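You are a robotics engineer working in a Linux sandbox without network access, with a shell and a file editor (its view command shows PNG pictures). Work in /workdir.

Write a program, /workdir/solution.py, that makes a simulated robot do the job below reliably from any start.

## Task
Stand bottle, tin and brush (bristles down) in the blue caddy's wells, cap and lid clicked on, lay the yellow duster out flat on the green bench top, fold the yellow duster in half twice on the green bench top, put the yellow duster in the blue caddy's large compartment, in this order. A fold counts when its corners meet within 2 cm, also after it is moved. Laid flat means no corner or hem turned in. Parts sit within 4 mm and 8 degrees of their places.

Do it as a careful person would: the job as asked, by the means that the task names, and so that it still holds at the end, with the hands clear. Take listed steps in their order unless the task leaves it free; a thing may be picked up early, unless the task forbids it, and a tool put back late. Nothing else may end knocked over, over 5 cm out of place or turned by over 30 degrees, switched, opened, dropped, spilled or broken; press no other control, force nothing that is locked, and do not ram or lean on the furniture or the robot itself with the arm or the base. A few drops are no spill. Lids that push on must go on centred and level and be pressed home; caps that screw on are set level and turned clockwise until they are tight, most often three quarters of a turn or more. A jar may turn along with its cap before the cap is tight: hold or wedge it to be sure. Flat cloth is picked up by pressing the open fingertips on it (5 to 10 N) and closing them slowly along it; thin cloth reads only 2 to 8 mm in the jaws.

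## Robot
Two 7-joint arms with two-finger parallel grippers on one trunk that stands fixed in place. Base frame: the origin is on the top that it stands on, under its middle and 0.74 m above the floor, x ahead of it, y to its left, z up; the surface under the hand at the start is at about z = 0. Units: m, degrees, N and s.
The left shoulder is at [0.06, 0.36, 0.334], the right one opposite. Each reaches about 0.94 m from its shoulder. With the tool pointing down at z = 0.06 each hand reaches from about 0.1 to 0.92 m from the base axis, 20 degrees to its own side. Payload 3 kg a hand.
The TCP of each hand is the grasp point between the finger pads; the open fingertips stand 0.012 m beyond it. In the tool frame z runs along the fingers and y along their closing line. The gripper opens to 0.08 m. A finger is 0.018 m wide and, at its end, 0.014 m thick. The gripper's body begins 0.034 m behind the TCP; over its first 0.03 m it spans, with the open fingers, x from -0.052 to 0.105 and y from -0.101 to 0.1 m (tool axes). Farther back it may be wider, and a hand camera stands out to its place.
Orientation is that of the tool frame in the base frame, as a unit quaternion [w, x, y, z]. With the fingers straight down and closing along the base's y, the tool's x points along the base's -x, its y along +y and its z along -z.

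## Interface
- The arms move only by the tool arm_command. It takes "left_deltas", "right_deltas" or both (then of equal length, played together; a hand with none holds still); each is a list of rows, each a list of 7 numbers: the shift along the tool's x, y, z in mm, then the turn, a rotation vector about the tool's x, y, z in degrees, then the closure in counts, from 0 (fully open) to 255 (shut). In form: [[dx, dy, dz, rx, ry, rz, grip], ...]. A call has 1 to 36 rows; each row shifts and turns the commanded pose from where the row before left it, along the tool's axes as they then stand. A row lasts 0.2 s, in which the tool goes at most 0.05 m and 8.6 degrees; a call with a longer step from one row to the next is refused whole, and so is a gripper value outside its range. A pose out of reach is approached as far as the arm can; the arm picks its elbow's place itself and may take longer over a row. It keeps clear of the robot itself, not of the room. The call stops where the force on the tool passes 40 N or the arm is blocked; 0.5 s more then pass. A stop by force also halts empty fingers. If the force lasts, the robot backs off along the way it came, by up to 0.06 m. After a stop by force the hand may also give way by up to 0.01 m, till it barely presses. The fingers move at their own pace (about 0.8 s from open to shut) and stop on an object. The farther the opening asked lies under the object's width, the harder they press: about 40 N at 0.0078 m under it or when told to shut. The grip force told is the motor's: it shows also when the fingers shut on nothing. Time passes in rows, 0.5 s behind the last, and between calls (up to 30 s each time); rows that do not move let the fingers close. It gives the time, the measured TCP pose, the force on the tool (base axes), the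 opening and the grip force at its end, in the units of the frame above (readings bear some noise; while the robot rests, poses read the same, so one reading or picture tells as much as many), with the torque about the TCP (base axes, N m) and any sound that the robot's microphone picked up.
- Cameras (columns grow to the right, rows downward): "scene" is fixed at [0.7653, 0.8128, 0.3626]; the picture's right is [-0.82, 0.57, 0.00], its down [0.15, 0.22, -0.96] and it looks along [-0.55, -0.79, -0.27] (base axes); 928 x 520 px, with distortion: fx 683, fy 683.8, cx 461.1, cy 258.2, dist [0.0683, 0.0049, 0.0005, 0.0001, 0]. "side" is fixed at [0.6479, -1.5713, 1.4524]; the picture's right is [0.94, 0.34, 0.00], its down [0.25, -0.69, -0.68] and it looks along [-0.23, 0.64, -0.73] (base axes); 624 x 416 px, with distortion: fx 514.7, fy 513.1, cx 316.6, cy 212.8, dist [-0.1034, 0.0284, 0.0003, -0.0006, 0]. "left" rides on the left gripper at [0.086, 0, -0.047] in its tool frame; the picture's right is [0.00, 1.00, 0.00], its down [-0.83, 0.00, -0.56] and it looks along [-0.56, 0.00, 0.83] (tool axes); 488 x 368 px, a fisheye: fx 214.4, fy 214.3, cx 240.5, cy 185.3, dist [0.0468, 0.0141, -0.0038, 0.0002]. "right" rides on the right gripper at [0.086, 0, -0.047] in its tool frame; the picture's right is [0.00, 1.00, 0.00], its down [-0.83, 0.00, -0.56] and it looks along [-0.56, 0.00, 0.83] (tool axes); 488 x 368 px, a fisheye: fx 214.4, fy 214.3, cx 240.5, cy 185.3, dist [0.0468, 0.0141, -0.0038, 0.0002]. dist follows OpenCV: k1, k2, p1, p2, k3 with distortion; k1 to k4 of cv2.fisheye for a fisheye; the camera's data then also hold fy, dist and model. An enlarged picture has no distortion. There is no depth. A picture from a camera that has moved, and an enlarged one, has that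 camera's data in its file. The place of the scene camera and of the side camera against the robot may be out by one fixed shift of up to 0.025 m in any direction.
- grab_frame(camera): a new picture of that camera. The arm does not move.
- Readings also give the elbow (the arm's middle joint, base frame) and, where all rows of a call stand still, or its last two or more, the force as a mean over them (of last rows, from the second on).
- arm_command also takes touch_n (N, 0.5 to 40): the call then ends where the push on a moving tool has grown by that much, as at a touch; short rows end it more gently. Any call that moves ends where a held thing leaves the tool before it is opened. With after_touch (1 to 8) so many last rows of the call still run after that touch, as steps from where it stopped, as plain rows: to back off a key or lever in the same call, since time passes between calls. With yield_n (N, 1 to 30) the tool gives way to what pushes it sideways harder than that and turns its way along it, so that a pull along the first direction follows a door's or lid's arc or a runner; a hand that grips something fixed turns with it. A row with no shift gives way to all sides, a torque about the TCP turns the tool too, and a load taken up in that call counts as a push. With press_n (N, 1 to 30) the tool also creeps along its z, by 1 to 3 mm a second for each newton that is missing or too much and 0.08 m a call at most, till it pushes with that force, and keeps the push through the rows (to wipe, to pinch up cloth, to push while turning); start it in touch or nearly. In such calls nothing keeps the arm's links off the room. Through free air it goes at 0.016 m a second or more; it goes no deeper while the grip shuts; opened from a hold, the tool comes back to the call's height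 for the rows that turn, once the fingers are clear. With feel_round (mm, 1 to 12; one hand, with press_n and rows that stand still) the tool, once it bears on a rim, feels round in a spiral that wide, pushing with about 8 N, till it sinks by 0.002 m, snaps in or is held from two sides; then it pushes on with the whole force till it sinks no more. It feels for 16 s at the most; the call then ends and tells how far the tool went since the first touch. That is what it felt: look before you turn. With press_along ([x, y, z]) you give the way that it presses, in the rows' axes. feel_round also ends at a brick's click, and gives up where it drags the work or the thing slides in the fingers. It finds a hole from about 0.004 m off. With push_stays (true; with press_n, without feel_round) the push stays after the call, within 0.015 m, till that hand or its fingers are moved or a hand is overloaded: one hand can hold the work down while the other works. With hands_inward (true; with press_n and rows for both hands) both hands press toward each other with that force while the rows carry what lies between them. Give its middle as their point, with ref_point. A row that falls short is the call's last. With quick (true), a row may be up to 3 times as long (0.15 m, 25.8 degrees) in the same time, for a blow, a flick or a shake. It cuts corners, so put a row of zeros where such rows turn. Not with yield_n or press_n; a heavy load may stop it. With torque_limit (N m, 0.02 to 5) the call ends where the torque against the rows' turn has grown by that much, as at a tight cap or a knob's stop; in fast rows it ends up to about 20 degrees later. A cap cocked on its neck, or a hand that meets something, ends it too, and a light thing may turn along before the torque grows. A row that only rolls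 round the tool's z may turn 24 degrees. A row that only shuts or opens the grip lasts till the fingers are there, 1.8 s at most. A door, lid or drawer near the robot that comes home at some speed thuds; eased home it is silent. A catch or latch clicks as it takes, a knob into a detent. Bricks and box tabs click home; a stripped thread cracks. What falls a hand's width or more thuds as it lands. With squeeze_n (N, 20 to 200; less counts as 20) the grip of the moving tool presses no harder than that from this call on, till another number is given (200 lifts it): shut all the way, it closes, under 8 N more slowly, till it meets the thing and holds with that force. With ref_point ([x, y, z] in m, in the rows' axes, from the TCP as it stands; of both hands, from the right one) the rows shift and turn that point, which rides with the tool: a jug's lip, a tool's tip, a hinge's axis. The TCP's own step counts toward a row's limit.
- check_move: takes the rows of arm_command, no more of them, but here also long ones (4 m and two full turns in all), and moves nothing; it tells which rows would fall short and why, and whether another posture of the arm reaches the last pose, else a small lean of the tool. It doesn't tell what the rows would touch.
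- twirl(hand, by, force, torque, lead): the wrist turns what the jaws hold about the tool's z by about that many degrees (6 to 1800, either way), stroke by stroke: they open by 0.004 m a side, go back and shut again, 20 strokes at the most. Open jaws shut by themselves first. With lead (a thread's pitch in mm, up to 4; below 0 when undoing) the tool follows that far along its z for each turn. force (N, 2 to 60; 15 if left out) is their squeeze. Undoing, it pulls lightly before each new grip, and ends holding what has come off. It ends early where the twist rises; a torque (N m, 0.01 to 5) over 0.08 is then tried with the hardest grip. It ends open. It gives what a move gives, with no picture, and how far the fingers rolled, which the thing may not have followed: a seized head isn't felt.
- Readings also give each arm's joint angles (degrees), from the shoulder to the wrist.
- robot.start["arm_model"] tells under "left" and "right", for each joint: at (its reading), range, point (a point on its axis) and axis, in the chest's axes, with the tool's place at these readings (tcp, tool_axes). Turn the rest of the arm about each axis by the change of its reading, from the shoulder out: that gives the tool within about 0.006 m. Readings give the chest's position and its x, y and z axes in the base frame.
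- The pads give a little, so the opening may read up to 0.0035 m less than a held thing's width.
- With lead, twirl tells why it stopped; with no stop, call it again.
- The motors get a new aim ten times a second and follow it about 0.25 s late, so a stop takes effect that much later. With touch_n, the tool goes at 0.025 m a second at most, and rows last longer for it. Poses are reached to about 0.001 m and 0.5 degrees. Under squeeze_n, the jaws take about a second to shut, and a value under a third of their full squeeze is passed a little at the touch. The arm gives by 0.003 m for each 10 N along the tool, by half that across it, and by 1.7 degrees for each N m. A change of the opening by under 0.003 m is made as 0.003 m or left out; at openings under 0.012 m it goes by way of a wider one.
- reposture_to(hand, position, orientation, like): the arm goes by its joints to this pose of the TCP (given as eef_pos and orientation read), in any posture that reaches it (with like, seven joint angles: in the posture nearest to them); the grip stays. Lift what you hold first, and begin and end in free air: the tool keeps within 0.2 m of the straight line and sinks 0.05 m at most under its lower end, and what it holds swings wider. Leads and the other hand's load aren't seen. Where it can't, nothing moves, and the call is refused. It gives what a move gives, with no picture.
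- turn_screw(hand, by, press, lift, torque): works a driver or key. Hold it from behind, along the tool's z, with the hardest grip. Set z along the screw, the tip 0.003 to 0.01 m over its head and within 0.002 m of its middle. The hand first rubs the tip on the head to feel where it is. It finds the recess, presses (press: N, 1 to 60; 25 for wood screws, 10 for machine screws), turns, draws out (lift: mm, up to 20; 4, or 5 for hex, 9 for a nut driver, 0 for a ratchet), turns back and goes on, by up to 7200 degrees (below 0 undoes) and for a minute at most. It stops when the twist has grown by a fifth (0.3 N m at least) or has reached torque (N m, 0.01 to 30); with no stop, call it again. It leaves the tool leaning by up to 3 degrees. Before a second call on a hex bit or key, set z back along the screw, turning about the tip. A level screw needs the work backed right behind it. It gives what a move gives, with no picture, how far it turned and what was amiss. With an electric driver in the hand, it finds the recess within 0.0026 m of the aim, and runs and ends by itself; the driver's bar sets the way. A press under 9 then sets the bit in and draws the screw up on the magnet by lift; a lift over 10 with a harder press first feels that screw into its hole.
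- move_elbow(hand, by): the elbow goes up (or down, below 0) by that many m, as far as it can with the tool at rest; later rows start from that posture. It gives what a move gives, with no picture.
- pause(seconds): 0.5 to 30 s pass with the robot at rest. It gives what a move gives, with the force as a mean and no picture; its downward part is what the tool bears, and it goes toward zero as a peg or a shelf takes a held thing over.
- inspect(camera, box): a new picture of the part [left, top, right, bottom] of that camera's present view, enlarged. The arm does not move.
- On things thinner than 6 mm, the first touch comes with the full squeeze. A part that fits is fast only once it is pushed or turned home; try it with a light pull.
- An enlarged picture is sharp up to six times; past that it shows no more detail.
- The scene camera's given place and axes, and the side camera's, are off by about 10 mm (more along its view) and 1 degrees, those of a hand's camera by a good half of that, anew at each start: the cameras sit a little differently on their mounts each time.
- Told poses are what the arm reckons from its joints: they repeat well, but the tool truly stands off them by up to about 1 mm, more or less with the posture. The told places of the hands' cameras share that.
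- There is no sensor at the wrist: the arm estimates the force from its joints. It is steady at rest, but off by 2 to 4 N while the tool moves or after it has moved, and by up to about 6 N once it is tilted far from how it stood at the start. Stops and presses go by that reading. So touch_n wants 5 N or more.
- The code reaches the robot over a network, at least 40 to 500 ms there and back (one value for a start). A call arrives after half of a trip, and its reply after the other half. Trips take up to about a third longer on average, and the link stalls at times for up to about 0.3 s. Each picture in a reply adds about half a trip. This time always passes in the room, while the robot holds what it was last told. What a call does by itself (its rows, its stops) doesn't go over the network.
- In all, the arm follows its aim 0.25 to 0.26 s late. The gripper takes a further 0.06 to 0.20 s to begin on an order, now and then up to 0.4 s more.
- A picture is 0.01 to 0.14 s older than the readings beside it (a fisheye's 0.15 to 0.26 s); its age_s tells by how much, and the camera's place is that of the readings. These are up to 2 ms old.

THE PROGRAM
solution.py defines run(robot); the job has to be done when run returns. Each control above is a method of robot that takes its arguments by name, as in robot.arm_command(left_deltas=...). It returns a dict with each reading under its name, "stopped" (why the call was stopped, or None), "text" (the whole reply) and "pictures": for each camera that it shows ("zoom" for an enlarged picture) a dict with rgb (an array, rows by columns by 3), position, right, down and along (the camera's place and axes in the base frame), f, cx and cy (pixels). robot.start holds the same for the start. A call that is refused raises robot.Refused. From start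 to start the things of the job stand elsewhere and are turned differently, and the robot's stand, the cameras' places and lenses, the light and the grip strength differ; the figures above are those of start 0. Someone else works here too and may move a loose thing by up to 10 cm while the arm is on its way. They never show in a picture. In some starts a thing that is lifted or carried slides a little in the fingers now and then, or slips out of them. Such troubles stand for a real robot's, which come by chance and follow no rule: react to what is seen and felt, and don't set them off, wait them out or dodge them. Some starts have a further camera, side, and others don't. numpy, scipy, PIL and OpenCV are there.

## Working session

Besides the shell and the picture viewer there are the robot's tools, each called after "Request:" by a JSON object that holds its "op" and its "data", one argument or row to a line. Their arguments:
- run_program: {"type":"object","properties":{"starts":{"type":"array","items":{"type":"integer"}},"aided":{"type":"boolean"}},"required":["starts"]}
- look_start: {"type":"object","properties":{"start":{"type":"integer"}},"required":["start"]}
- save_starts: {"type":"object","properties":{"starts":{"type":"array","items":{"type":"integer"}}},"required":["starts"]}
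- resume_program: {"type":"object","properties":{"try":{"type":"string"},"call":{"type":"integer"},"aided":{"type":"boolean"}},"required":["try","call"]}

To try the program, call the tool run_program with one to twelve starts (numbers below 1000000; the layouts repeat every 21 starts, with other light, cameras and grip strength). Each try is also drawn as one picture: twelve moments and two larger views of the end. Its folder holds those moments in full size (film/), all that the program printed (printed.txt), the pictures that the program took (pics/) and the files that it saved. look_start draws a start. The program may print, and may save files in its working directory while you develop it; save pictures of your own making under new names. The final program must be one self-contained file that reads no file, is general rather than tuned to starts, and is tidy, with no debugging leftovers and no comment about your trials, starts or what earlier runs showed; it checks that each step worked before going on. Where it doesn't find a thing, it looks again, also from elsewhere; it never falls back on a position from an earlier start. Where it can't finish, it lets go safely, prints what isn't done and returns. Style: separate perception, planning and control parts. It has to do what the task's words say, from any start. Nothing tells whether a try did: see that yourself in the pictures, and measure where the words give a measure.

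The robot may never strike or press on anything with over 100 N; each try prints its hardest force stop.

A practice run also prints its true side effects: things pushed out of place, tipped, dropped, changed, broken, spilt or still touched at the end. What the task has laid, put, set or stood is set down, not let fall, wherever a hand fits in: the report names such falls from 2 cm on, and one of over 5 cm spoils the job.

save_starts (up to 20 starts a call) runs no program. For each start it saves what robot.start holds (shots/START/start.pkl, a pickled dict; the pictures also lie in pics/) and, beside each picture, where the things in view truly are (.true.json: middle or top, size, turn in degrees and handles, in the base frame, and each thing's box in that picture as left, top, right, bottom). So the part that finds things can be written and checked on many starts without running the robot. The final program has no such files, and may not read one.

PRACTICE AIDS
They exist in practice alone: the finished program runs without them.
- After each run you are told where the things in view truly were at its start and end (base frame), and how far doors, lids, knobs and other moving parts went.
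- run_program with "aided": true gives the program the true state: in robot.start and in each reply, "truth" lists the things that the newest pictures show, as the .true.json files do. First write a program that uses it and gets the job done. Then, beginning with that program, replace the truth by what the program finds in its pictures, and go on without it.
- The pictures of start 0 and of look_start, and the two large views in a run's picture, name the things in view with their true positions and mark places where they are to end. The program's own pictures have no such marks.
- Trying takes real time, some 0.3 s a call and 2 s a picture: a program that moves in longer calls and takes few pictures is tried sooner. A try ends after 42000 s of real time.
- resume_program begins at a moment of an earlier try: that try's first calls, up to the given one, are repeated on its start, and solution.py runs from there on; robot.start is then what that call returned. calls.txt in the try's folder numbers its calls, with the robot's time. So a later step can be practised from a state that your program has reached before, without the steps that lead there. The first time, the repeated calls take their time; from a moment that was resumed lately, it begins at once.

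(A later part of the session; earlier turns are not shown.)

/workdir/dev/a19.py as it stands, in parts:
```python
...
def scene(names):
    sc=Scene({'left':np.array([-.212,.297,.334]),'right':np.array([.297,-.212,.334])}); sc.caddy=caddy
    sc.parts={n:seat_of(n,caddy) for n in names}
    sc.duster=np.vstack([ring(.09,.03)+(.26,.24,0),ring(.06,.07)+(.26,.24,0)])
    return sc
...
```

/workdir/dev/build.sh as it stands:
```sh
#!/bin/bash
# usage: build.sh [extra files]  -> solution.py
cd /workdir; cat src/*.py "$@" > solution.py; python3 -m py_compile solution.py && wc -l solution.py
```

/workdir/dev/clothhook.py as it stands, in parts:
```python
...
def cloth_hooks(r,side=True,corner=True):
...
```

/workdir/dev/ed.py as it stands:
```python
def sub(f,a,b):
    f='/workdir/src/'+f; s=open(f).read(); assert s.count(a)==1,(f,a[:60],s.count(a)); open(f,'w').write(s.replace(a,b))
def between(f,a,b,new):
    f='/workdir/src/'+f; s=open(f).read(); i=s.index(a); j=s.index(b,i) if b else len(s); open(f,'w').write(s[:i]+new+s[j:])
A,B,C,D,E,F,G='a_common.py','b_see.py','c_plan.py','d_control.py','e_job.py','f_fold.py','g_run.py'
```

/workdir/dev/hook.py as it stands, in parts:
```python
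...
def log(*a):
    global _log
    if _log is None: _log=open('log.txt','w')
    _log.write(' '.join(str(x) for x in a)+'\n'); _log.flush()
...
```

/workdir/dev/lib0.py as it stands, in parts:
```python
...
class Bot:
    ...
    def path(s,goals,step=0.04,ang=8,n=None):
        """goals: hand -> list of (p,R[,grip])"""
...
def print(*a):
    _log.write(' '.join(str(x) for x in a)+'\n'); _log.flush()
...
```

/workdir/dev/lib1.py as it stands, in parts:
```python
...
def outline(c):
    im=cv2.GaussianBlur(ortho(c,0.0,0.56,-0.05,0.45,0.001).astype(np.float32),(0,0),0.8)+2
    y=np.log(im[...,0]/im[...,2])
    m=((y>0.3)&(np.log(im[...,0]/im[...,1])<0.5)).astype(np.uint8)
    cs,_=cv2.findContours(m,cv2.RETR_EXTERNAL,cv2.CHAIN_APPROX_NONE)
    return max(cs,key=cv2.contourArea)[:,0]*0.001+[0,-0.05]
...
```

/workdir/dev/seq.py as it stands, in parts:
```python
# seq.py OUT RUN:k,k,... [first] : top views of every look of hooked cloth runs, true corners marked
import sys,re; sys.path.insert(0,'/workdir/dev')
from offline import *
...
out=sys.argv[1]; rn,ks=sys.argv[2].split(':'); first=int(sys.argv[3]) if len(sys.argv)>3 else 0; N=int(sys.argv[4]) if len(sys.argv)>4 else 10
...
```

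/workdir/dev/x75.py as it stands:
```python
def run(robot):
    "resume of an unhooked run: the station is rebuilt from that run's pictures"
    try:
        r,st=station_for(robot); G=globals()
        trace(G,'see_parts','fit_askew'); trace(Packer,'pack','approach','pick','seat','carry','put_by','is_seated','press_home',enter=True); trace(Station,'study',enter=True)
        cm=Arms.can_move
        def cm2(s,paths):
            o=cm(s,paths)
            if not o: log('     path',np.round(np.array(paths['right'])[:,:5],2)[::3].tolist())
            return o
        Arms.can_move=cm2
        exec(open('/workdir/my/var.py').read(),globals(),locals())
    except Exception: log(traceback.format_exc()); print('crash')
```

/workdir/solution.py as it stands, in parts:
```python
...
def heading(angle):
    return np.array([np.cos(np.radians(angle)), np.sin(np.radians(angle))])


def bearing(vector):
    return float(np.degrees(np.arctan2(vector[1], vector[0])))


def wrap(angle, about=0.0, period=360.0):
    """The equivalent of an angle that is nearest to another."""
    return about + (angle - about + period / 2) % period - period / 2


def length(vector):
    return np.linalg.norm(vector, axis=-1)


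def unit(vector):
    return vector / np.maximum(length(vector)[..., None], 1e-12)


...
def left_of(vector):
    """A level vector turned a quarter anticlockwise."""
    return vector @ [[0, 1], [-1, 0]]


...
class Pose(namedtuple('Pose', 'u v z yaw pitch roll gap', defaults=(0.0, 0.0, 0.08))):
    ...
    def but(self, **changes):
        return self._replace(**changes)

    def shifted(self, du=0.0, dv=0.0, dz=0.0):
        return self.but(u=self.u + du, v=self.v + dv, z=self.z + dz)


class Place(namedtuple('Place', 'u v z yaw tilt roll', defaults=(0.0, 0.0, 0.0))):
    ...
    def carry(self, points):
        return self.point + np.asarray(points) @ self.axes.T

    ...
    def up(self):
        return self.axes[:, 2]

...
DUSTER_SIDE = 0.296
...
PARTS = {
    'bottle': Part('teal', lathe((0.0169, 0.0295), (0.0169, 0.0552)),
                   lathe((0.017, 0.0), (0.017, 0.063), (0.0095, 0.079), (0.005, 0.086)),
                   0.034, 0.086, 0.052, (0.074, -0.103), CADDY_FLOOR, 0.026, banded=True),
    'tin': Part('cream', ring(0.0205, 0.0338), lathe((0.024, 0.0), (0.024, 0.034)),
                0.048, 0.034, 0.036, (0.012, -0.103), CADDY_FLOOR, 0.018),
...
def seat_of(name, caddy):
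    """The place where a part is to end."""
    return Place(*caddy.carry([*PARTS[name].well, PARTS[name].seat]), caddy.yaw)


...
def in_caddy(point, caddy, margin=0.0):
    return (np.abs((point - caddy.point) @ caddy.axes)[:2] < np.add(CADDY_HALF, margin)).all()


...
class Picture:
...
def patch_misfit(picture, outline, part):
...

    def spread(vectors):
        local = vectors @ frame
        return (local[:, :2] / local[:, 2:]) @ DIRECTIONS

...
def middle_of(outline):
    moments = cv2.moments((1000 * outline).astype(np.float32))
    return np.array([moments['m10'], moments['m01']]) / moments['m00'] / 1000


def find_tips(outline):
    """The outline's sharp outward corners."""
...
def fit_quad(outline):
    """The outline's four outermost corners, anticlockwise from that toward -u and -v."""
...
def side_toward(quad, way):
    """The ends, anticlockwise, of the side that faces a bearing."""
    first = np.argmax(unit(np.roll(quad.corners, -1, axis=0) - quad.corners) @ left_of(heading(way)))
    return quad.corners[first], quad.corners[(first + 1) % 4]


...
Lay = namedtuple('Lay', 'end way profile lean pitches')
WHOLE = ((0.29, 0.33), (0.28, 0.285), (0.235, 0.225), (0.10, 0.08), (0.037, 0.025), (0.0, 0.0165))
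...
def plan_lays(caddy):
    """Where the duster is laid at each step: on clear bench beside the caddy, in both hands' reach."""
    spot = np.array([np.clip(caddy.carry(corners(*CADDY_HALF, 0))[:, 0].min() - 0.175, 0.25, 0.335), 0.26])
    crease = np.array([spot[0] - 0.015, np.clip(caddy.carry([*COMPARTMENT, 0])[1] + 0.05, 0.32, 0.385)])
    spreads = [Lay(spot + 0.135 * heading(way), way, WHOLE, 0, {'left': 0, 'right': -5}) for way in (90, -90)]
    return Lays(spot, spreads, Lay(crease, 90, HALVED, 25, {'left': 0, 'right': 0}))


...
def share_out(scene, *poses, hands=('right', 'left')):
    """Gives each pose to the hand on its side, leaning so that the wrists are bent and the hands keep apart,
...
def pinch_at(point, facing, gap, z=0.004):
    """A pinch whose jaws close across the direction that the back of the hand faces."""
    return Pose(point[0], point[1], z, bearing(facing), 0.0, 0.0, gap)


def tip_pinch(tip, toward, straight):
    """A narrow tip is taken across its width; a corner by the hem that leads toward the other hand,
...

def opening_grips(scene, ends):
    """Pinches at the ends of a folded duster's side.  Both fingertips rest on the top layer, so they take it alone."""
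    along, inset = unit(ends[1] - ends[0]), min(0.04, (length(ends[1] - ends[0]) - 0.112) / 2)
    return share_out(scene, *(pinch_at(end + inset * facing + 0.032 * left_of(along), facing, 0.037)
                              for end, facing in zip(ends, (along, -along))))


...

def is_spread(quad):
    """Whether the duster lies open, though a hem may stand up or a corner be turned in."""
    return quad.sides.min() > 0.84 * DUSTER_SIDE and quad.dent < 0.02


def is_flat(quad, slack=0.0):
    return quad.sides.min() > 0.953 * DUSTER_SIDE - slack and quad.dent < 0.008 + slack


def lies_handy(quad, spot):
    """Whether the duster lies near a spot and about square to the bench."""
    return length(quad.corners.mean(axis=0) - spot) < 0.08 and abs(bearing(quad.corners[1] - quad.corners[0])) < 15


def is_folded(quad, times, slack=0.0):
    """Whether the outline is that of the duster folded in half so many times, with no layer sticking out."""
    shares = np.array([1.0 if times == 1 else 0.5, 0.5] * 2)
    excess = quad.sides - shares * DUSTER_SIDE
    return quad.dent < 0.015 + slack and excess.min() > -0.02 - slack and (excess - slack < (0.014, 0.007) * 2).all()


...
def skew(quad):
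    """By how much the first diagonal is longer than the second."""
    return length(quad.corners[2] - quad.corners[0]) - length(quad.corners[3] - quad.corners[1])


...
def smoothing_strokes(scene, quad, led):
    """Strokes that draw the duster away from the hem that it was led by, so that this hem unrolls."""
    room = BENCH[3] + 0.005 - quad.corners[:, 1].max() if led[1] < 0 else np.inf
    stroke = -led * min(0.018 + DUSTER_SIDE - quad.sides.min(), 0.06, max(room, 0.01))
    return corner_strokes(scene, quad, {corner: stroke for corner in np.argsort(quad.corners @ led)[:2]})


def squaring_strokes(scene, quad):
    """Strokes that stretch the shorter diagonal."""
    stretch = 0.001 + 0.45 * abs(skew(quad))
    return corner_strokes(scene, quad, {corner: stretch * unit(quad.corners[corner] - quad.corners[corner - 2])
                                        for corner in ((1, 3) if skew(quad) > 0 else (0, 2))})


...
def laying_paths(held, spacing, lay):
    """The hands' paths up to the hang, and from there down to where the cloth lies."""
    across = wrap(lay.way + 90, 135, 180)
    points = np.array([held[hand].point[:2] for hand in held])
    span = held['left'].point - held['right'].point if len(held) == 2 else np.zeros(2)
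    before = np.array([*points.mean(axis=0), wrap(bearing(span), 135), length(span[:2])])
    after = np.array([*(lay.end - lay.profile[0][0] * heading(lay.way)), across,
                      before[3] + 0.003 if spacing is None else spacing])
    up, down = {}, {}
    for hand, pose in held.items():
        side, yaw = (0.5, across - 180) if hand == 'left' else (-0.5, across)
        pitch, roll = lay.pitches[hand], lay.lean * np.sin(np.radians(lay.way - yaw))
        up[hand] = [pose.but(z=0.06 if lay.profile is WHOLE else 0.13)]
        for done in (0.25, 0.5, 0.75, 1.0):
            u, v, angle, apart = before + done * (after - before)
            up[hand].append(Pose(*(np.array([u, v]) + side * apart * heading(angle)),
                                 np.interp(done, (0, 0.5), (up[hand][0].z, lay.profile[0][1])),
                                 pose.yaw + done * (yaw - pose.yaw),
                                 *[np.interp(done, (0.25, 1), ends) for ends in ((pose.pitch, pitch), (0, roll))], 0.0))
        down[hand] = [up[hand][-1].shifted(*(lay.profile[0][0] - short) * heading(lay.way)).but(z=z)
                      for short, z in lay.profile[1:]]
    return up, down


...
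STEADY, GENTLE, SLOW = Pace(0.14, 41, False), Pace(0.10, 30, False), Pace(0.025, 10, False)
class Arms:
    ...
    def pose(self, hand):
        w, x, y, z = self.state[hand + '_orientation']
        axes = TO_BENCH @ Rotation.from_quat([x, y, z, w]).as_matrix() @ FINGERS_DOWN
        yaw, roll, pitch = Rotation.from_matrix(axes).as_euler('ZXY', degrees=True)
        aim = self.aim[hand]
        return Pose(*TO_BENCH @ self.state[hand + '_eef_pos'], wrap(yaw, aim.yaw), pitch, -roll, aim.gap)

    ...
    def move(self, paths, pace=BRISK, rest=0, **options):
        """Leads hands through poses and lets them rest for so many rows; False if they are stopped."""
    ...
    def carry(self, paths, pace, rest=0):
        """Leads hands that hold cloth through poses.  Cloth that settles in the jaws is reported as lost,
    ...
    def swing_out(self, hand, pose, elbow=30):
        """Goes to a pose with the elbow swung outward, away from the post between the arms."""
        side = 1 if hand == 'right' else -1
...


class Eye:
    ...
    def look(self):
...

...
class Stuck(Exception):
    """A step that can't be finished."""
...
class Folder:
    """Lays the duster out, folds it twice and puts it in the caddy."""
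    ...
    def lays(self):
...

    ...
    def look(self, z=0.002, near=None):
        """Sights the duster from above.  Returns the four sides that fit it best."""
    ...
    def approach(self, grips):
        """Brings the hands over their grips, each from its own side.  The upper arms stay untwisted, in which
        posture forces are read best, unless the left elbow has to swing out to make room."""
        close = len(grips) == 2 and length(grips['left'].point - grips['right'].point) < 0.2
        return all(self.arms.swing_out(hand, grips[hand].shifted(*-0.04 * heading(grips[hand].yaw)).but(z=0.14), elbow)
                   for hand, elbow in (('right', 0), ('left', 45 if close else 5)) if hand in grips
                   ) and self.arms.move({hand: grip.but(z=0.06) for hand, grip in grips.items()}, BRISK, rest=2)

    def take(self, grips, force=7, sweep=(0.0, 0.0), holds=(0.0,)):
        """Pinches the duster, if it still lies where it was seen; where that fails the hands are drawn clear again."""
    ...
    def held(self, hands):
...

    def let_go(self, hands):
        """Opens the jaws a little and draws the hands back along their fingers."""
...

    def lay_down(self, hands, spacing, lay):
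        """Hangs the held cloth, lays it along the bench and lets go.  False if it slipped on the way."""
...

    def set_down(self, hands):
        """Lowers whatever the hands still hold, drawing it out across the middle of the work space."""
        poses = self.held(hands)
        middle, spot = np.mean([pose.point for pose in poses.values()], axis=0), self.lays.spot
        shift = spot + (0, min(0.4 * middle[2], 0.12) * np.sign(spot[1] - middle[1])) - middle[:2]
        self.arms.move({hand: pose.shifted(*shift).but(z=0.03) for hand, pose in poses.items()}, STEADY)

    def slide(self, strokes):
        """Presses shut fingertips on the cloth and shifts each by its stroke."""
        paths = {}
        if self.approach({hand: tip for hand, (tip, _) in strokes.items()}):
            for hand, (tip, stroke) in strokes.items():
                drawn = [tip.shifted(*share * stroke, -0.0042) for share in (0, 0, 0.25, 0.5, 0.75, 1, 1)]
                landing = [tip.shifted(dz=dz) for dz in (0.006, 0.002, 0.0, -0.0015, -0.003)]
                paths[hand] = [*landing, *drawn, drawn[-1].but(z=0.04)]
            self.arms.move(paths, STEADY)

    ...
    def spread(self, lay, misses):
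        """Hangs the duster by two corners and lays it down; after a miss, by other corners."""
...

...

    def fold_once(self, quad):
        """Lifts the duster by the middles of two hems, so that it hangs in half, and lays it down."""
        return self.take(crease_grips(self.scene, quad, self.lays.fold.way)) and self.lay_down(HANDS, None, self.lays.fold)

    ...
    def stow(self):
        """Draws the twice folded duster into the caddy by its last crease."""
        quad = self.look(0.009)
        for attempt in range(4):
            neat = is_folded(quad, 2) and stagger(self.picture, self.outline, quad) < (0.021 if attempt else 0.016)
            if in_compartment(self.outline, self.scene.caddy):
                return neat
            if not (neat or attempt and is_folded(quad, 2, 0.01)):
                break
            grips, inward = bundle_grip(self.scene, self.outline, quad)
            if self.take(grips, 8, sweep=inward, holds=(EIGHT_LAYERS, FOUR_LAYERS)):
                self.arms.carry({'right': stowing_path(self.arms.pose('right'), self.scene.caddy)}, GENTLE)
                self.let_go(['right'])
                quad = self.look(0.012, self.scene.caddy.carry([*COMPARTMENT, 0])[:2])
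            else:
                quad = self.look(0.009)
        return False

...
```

```bash
cd /workdir; for k in 1 3 4 6 7 9 10; do echo == $k; awk '/STAGE fold1/,0' runs/113_start$k/log.txt | grep -B2 "^<< take" | grep "#" | head -8 | sed 's/\[.*\] \[\(.*\)\] F/\1 F/; s/ q .*//' | cut -c1-100; done; echo; awk '/#74 inspect/,/#92 inspect/' runs/113_start2/log.txt | grep -v "^      T\|grab_frame" | cut -c1-220 | head -40
```

```text
== 1
  #62 t107.2 w539 r -179.7   -4.7   -0.1 F [2. 2. 4.] gap 0.0026 gf 32
  #79 t136.9 w765 r -177.8  -10.2   -0.1 F [ 0. -0.  5.] gap 0.0012 gf 2
  #96 t164.6 w906 r 68.6  9.9 -0.1 F [2. 3. 2.] gap 0.0024 gf 32
  #113 t195.1 w1095 r 170.    0.   -0.3 F [1. 0. 6.] gap 0.0024 gf 32
  #130 t228.9 w1317 r 133.7  14.7  -0.1 F [1. 1. 4.] gap 0.0022 gf 32
  #143 t254.8 w1449 r -152.7   -0.1    0.1 F [ 1.  3. -1.] gap 0.0499 gf 0
== 3
  #71 t136.4 w707 r -180.    -4.9    0.2 F [-1. -2.  5.] gap 0.0027 gf 22
  #88 t171.2 w923 r -179.7  -10.     0.1 F [ 1. -1.  4.] gap 0.0048 gf 3
  #105 t206.2 w1124 r -157.3    0.    -0.1 F [-1. -1.  8.] gap 0.0084 gf 13
  #122 t241.8 w1331 r -178.6   14.5    0.5 F [-0.  0.  5.] gap 0.0069 gf 6
  #141 t278.9 w1548 r -168.6   -0.2    0.2 F [-1. -0.  5.] gap 0.0033 gf 22
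  #156 t307.4 w1700 r -173.3    0.1    0.5 F [ 0. -1.  4.] gap 0.0072 gf 5
== 4
  #92 t180.6 w971 r -179.5   -4.7    0.  F [ 1. -0.  5.] gap 0.0053 gf 2
  #109 t213.1 w1161 r -178.6   -9.7    0.2 F [0. 1. 5.] gap 0.0026 gf 4
  #126 t244.4 w1330 r -176.2   -0.1   -0.  F [-1. -1.  7.] gap 0.0026 gf 19
  #150 t289.1 w1531 r 177.5   0.2   0.1 F [-1. -2.  3.] gap 0.0024 gf 20
  #167 t322.4 w1716 r 90.6  4.9 -2.7 F [ 1. -0. -0.] gap 0.0029 gf 20
  #184 t351.0 w1896 r 92.3 -0.2 -2.8 F [2. 0. 7.] gap 0.0128 gf 9
== 6
  #62 t124.8 w633 r -178.7   -4.8   -0.1 F [-1.  1.  3.] gap 0.0022 gf 34
  #95 t193.4 w982 r 175.1  -0.    0.1 F [1. 0. 5.] gap 0.0022 gf 36
  #111 t225.8 w1180 r 90.7  4.6 -2.4 F [4. 1. 4.] gap 0.004 gf 5
  #128 t258.3 w1384 r 90.8 -0.4 -2.7 F [3. 1. 6.] gap 0.012 gf 14
== 7
  #62 t110.8 w610 r -179.5   -4.9    0.1 F [ 1. -3.  5.] gap 0.004 gf 5
  #79 t143.4 w873 r -178.1  -10.3    0.  F [ 3. -1.  6.] gap 0.002 gf 39
  #96 t172.8 w1036 r 174.9   0.2   0.2 F [ 1. -2.  4.] gap 0.0024 gf 12
  #120 t216.6 w1254 r -177.9   -0.     0.1 F [ 0. -1.  4.] gap 0.002 gf 39
  #135 t243.3 w1412 r 90.1  4.8 -2.4 F [ 3. -2.  8.] gap 0.0048 gf 6
  #153 t272.0 w1611 r 90.7 -0.2 -2.4 F [ 2. -1.  2.] gap 0.0112 gf 17
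== 9
  #63 t115.3 w623 r -179.6   -5.1    0.1 F [ 1. -1.  0.] gap 0.034 gf 0
  #76 t137.7 w793 r -179.7   -4.7   -0.1 F [1. 1. 1.] gap 0.034 gf 0
  #88 t157.5 w884 r -179.5  -10.2    0.3 F [1. 1. 6.] gap 0.0039 gf 34
  #103 t187.6 w1069 r -180.   -10.1    0.  F [-0.  0.  4.] gap 0.0025 gf 6
  #116 t210.5 w1185 r -173.6   -0.1   -0.  F [-0.  0.  0.] gap 0.0499 gf 0
  #124 t223.6 w1224 r -173.6    0.1    0.1 F [ 0.  0. -0.] gap 0.0499 gf 0
== 10
  #71 t122.5 w611 r -180.    -4.7   -0.2 F [-2. -0.  4.] gap 0.0024 gf 17
  #86 t153.5 w853 r 178.3 -14.7   0.2 F [-1. -1.  5.] gap 0.0038 gf 6
  #103 t188.9 w1060 r -136.1   -0.2   -0.1 F [-1. -2.  6.] gap 0.0032 gf 42
  #120 t219.7 w1262 r 153.2  14.9   0.2 F [-2. -2.  2.] gap 0.0032 gf 42
  #136 t250.3 w1474 r -78.2   0.1  -0.5 F [-2.  0.  4.] gap 0.0046 gf 7
  #152 t281.5 w1679 r -129.6   -4.8   -0.  F [ 1. -2.  4.] gap 0.0032 gf 8

  #74 inspect
   REL  [[3, -4, -1, 3], [0, 0, -2, 2], [6, -1, -2, -4]] at [0.176 0.195 0.005] max3 9 max2 7
   QUAD [[0.171, 0.197], [0.317, 0.199], [0.31, 0.351], [0.163, 0.342]] sides [146. 152. 147. 146.] dent 4 skew -3
>> spread (., ([0.335 0.125], -90, ((0.2900, 0.3300), (0.2800, 0.2850), (0.2350, 0.2250), (0.1000, 0.0800), (0.0370, 0.0250), (0.0000, 0.0165)), 0, {left:0, right:-5}), 0)
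>> take (., {right:(0.2996, 0.2311, 0.0174, 181.1141, -10, 0.0000, 0.0370), left:(0.1876, 0.2289, 0.0174, 1.1141, 10, 0.0000, 0.0370)})
  #75 t129.5 w763 swing r [0.34   0.2318 0.1395] [-179.  -10.    0.] F [ 0. -2.  0.] gap 0.0796 gf 0 q [  28    4   10  146   18   32 -113]
  REFUSED reposture_to it found no way there; nothing moved
<< take  False
<< spread  False
  #76 t130.3 w765 r [0.3393 0.2312 0.1605] [-179.   -10.    -0.1] F [-0.  0. -0.] gap 0.0796 gf 0 q [  28    1   10  146   17   36 -112]
  #77 t132.2 w770 r [0.1955 0.3163 0.3266] [134.8  19.9   0.3] F [ 2. -1. -1.] gap 0.0796 gf 0 q [ 39  10  22 106 -13  83 -25]
  #79 inspect
   REL  [[3, -4, -1, 3], [0, 0, -2, 2], [6, -1, -2, -4]] at [0.176 0.195 0.005] max3 9 max2 7
   QUAD [[0.171, 0.197], [0.322, 0.203], [0.312, 0.35], [0.165, 0.342]] sides [151. 148. 147. 145.] dent 4 skew -1
>> spread (., ([0.335 0.125], -90, ((0.2900, 0.3300), (0.2800, 0.2850), (0.2350, 0.2250), (0.1000, 0.0800), (0.0370, 0.0250), (0.0000, 0.0165)), 0, {left:0, right:-5}), 0)
>> take (., {right:(0.3012, 0.2341, 0.0174, 182.2712, -10, 0.0000, 0.0370), left:(0.1893, 0.2297, 0.0174, 2.2712, 10, 0.0000, 0.0370)})
  #80 t135.4 w781 swing r [0.3412 0.2357 0.1398] [-177.7  -10.2   -0. ] F [-1. -1.  0.] gap 0.0796 gf 0 q [  19    5   19  146   16   33 -114]
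  REFUSED reposture_to it found no way there; nothing moved
<< take  False
<< spread  False
  #81 t136.2 w784 r [0.3412 0.2353 0.1601] [-177.7  -10.2   -0.2] F [ 0. -1.  0.] gap 0.0796 gf 0 q [  18    2   19  145   16   36 -113]
  #82 t138.2 w789 r [0.1971 0.3164 0.3264] [134.8  20.    0.4] F [ 0. -2. -1.] gap 0.0796 gf 0 q [ 30  10  31 106 -15  84 -24]
  #84 inspect
   REL  [[3, -4, -1, 3], [0, 0, -2, 2], [6, -1, -2, -4]] at [0.176 0.195 0.005] max3 9 max2 7
   QUAD [[0.171, 0.197], [0.322, 0.203], [0.311, 0.351], [0.164, 0.342]] sides [151. 149. 147. 145.] dent 4 skew -1
>> spread (., ([0.335 0.125], -90, ((0.2900, 0.3300), (0.2800, 0.2850), (0.2350, 0.2250), (0.1000, 0.0800), (0.0370, 0.0250), (0.0000, 0.0165)), 0, {left:0, right:-5}), 1)
>> take (., {right:(0.3057, 0.2118, 0.0179, 180.7571, -15, 0.0000, 0.0500), left:(0.1834, 0.2094, 0.0174, 2.8787, 10, 0.0000, 0.0500)})
  #85 t141.7 w800 swing r [0.3457 0.2125 0.14  ] [-179.3  -15.2   -0.1] F [-1.  1.  0.] gap 0.0796 gf 0 q [   9    2   26  148   25   35 -121]
  #86 t144.5 w807 swing l [0.1429 0.207  0.1397] [2.8 9.8 0.1] F [ 0. -0. -1.] gap 0.0 gf 24 q [ 47  -5  12 156   6  38  11]
  #87 t146.7 w812 l [0.151  0.2079 0.1247] [ 2.7 10.1  0.1] F [-3. -0.  1.] gap 0.0497 gf 0 q [ 46  -1  12 154   5  36  11]
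  #87 t146.7 w812 r [0.3259 0.2126 0.0999] [-179.2  -14.9    0.3] F [-1. -0.  0.] gap 0.0497 gf 0 q [ -19   15   55  150    7   24 -107]
     * left hand out of reach, approached as far as the a : row 1 (row 1: the arm would meet the other arm; short by 0.028 m and 0.0 degrees)
<< take  False
<< spread  False
  #88 t147.5 w814 r [0.3562 0.2131 0.1597] [-179.2  -14.9    0.3] F [-2. -1. -1.] gap 0.0497 gf 0 q [ -33   -1   67  148   26   38 -123]
  #89 t150.3 w821 swing l [0.1    0.5401 0.2204] [-35.   -0.   -0.2] F [-1. -0.  1.] gap 0.0497 gf 0 q [  2 -16   5 155   2  41 -74]
  #90 t152.3 w825 r [0.1969 0.3173 0.3263] [134.9  19.9  -0.3] F [-0. -0. -2.] gap 0.0796 gf 0 q [-52 -35  98 105  21  86 -52]
  #92 inspect
```

```bash
cd /workdir
cat > my/e114.py <<'EOF'
import sys; sys.path.insert(0,'/workdir/dev')
from ed import *
between(C,'def opening_grips(','def is_spread(','''def is_doubled(quad):
    """Whether the duster lies about in half, with no whole hem sticking out far enough to be taken alone."""
    long, short = quad.sides[0::2] / DUSTER_SIDE, quad.sides[1::2] / DUSTER_SIDE
    return quad.dent < 0.035 and long.min() > 0.85 and 0.35 < short.min() < 0.57


def opening_grips(scene, crease):
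    """Pinches that take the top layer a little inside a crease.  Hung from them, the lower layer hangs longer."""
    along = unit(crease[1] - crease[0])
    return share_out(scene, *(pinch_at(end + 0.035 * facing + 0.045 * left_of(along), facing, 0.04)
                              for end, facing in zip(crease, (along, -along))))


def spreading_grips(scene, outline, led):
    """Pinches to hang the duster from, each with the spacing for the hang and the way to lead it: first those that
    open a fold, then the two ends of a straight hem, then two tips that stick out of the heap, and last any one part
    that sticks out.  What trailed when the duster was last led along the bench is likelier a hem than a crease."""
    middle, quad, way, options = middle_of(outline), fit_quad(outline), -90 if led[1] > 0 else 90, []
    if in_caddy(np.append(middle, 0), scene.caddy):
        yield share_out(scene, pinch_at(middle, heading(scene.caddy.yaw + 90), 0.05, 0.012)), 0.0, way
    elif is_doubled(quad):
        yield opening_grips(scene, side_toward(quad, -way)), None, -way
    for a, b in combinations(find_tips(outline), 2):
        span, lead = b.point - a.point, 150 * ((a.point + b.point) / 2 - middle) @ led
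        in_line = min((a.legs @ unit(span)).max(), -(b.legs @ unit(span)).min()) > 0.95
        flaw = abs(a.angle - 90) + abs(b.angle - 90)
        if in_line and flaw < 30 and 0.85 < length(span) / DUSTER_SIDE < 1.05:
            options.append((flaw + lead + 0.4 * abs(wrap(bearing(span), 0, 180)), a, b, None))
        elif 0.1 < length(span) < 1.05 * DUSTER_SIDE:
            cost = sum(500 - 1000 * length(tip.point - middle) + 2 * max(0, tip.angle - 92) for tip in (a, b))
            options.append((cost + lead, a, b, 0.25))
    for _, a, b, spacing in sorted(options, key=lambda option: option[0]):
        pinches = [tip_pinch(tip, other.point - tip.point, spacing is None) for tip, other in ((a, b), (b, a))]
        yield share_out(scene, *pinches), spacing, way
    for point in (outline[np.argmax(length(outline - middle))], outline[np.argmax(outline[:, 0])]):
        inward = unit(middle - point)
        yield share_out(scene, pinch_at(point + 0.02 * inward, inward, 0.06)), 0.0, way


''')
sub(C,'''    spreads = [Lay(spot + 0.135 * heading(way), way, WHOLE, 0, {'left': 0, 'right': -5}) for way in (90, -90)]
''','''    spreads = {way: Lay(spot + 0.135 * heading(way), way, WHOLE, 0, {'left': 0, 'right': -5}) for way in (90, -90)}
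''')
sub(C,'''        up[hand] = [pose.but(z=0.06 if lay.profile is WHOLE else 0.13)]
''','''        first = pitch if spacing is None and lay.profile is WHOLE else pose.pitch
        up[hand] = [pose.but(z=0.06 if lay.profile is WHOLE else 0.13, pitch=first)]
''')
sub(C,"for ends in ((pose.pitch, pitch), (0, roll))]","for ends in ((first, pitch), (0, roll))]")
between(F,"        close = len(grips) == 2","                   ) and self.arms.move(",'''        apart = length(grips['left'].point - grips['right'].point) if len(grips) == 2 else np.inf
        return all(self.arms.swing_out(hand, grips[hand].shifted(*-0.04 * heading(grips[hand].yaw)).but(z=0.14), elbow)
                   for hand, elbow in (('right', 0), ('left', np.interp(apart, (0.2, 0.24), (45, 5)))) if hand in grips
''')
between(F,"    def set_down(","    def slide(",'''    def set_down(self, hands):
        """Leans the hands apart and lowers whatever they still hold, drawing it out across the middle of the work space."""
        poses = {hand: pose.but(pitch=-10) for hand, pose in self.held(hands).items()}
        middle, spot = np.mean([pose.point for pose in poses.values()], axis=0), self.lays.spot
        shift = spot + (0, min(0.4 * middle[2], 0.12) * np.sign(spot[1] - middle[1])) - middle[:2]
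        self.arms.move({hand: [pose, pose.shifted(*shift).but(z=0.03)] for hand, pose in poses.items()}, STEADY)

''')
between(F,"    def spread(","    def fold_once(",'''    def spread(self, misses):
        """Hangs the duster up and lays it down, once a short lift shows that it is held; after misses, by other places."""
        options = [option for option in spreading_grips(self.scene, self.outline, self.led) if option[0]]
        if not options:
            raise Stuck('the hands find no room to take the duster')
        grips, spacing, way = options[misses // 2 % len(options)]
        if not self.take(grips):
            return False
        if not self.arms.carry({hand: pose.shifted(dz=0.012) for hand, pose in self.held(grips).items()}, GENTLE, rest=3):
            return self.let_go(list(grips))
        return self.lay_down(list(grips), spacing, self.lays.spreads[way])

    def lay_out(self):
        """Spreads the duster till it lies flat and square.  Returns its sides."""
        misses, strokes = 0, 1
        for _ in range(18):
            quad = self.look()
            handy = lies_handy(quad, self.lays.spot)
            if handy and strokes == 0 and is_spread(quad):
                self.slide(smoothing_strokes(self.scene, quad, self.led))
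                strokes += 1
            elif handy and is_flat(quad) and (abs(skew(quad)) < 0.008 or strokes > 2):
                return quad
            elif handy and is_flat(quad, 0.003) and strokes < 3:
                self.slide(squaring_strokes(self.scene, quad))
                strokes += 1
            elif self.spread(misses):
                misses, strokes = 0, 0
            else:
                misses += 1
        raise Stuck('the duster could not be laid flat')

''')
sub(F,"< (0.021 if attempt else 0.016)","< 0.021")
EOF
python my/e114.py && cat > my/var.py <<'EOF'
cloth_hooks(r,False,False)
st.scene.parts={n:seat_of(n,st.scene.caddy) for n in PARTS}
f=Folder(st); k=r.k; count=[0]
def limit(count=count,sp=Folder.spread):
    def sp2(s,*a):
        count[0]+=1
        if count[0]>5: raise Stuck('too many spreads')
        return sp(s,*a)
    Folder.spread=sp2
limit()
try:
    if k%3==0:
        f.look(); f.spread(0); f.look(); f.spread(0); log('STAGE forced second pass done'); count[0]=0
    q=f.lay_out(); log('STAGE flat',count[0]); count[0]=0
    ok=f.fold_once(q); log('STAGE fold1',ok)
    q=f.lay_out(); log('STAGE reopened',count[0]); print('reopened',count[0]); count[0]=0
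    ok=f.fold_once(q); q=f.look(.004); log('STAGE refolded',ok,is_folded(q,1)); print('refolded',is_folded(q,1))
except Stuck as e: log('STUCK',e); print('stuck',e)
EOF
bash dev/build.sh dev/hook.py dev/clothhook.py dev/x75.py; python -m pyflakes solution.py 2>/dev/null | head
```

```text
2062 solution.py
```

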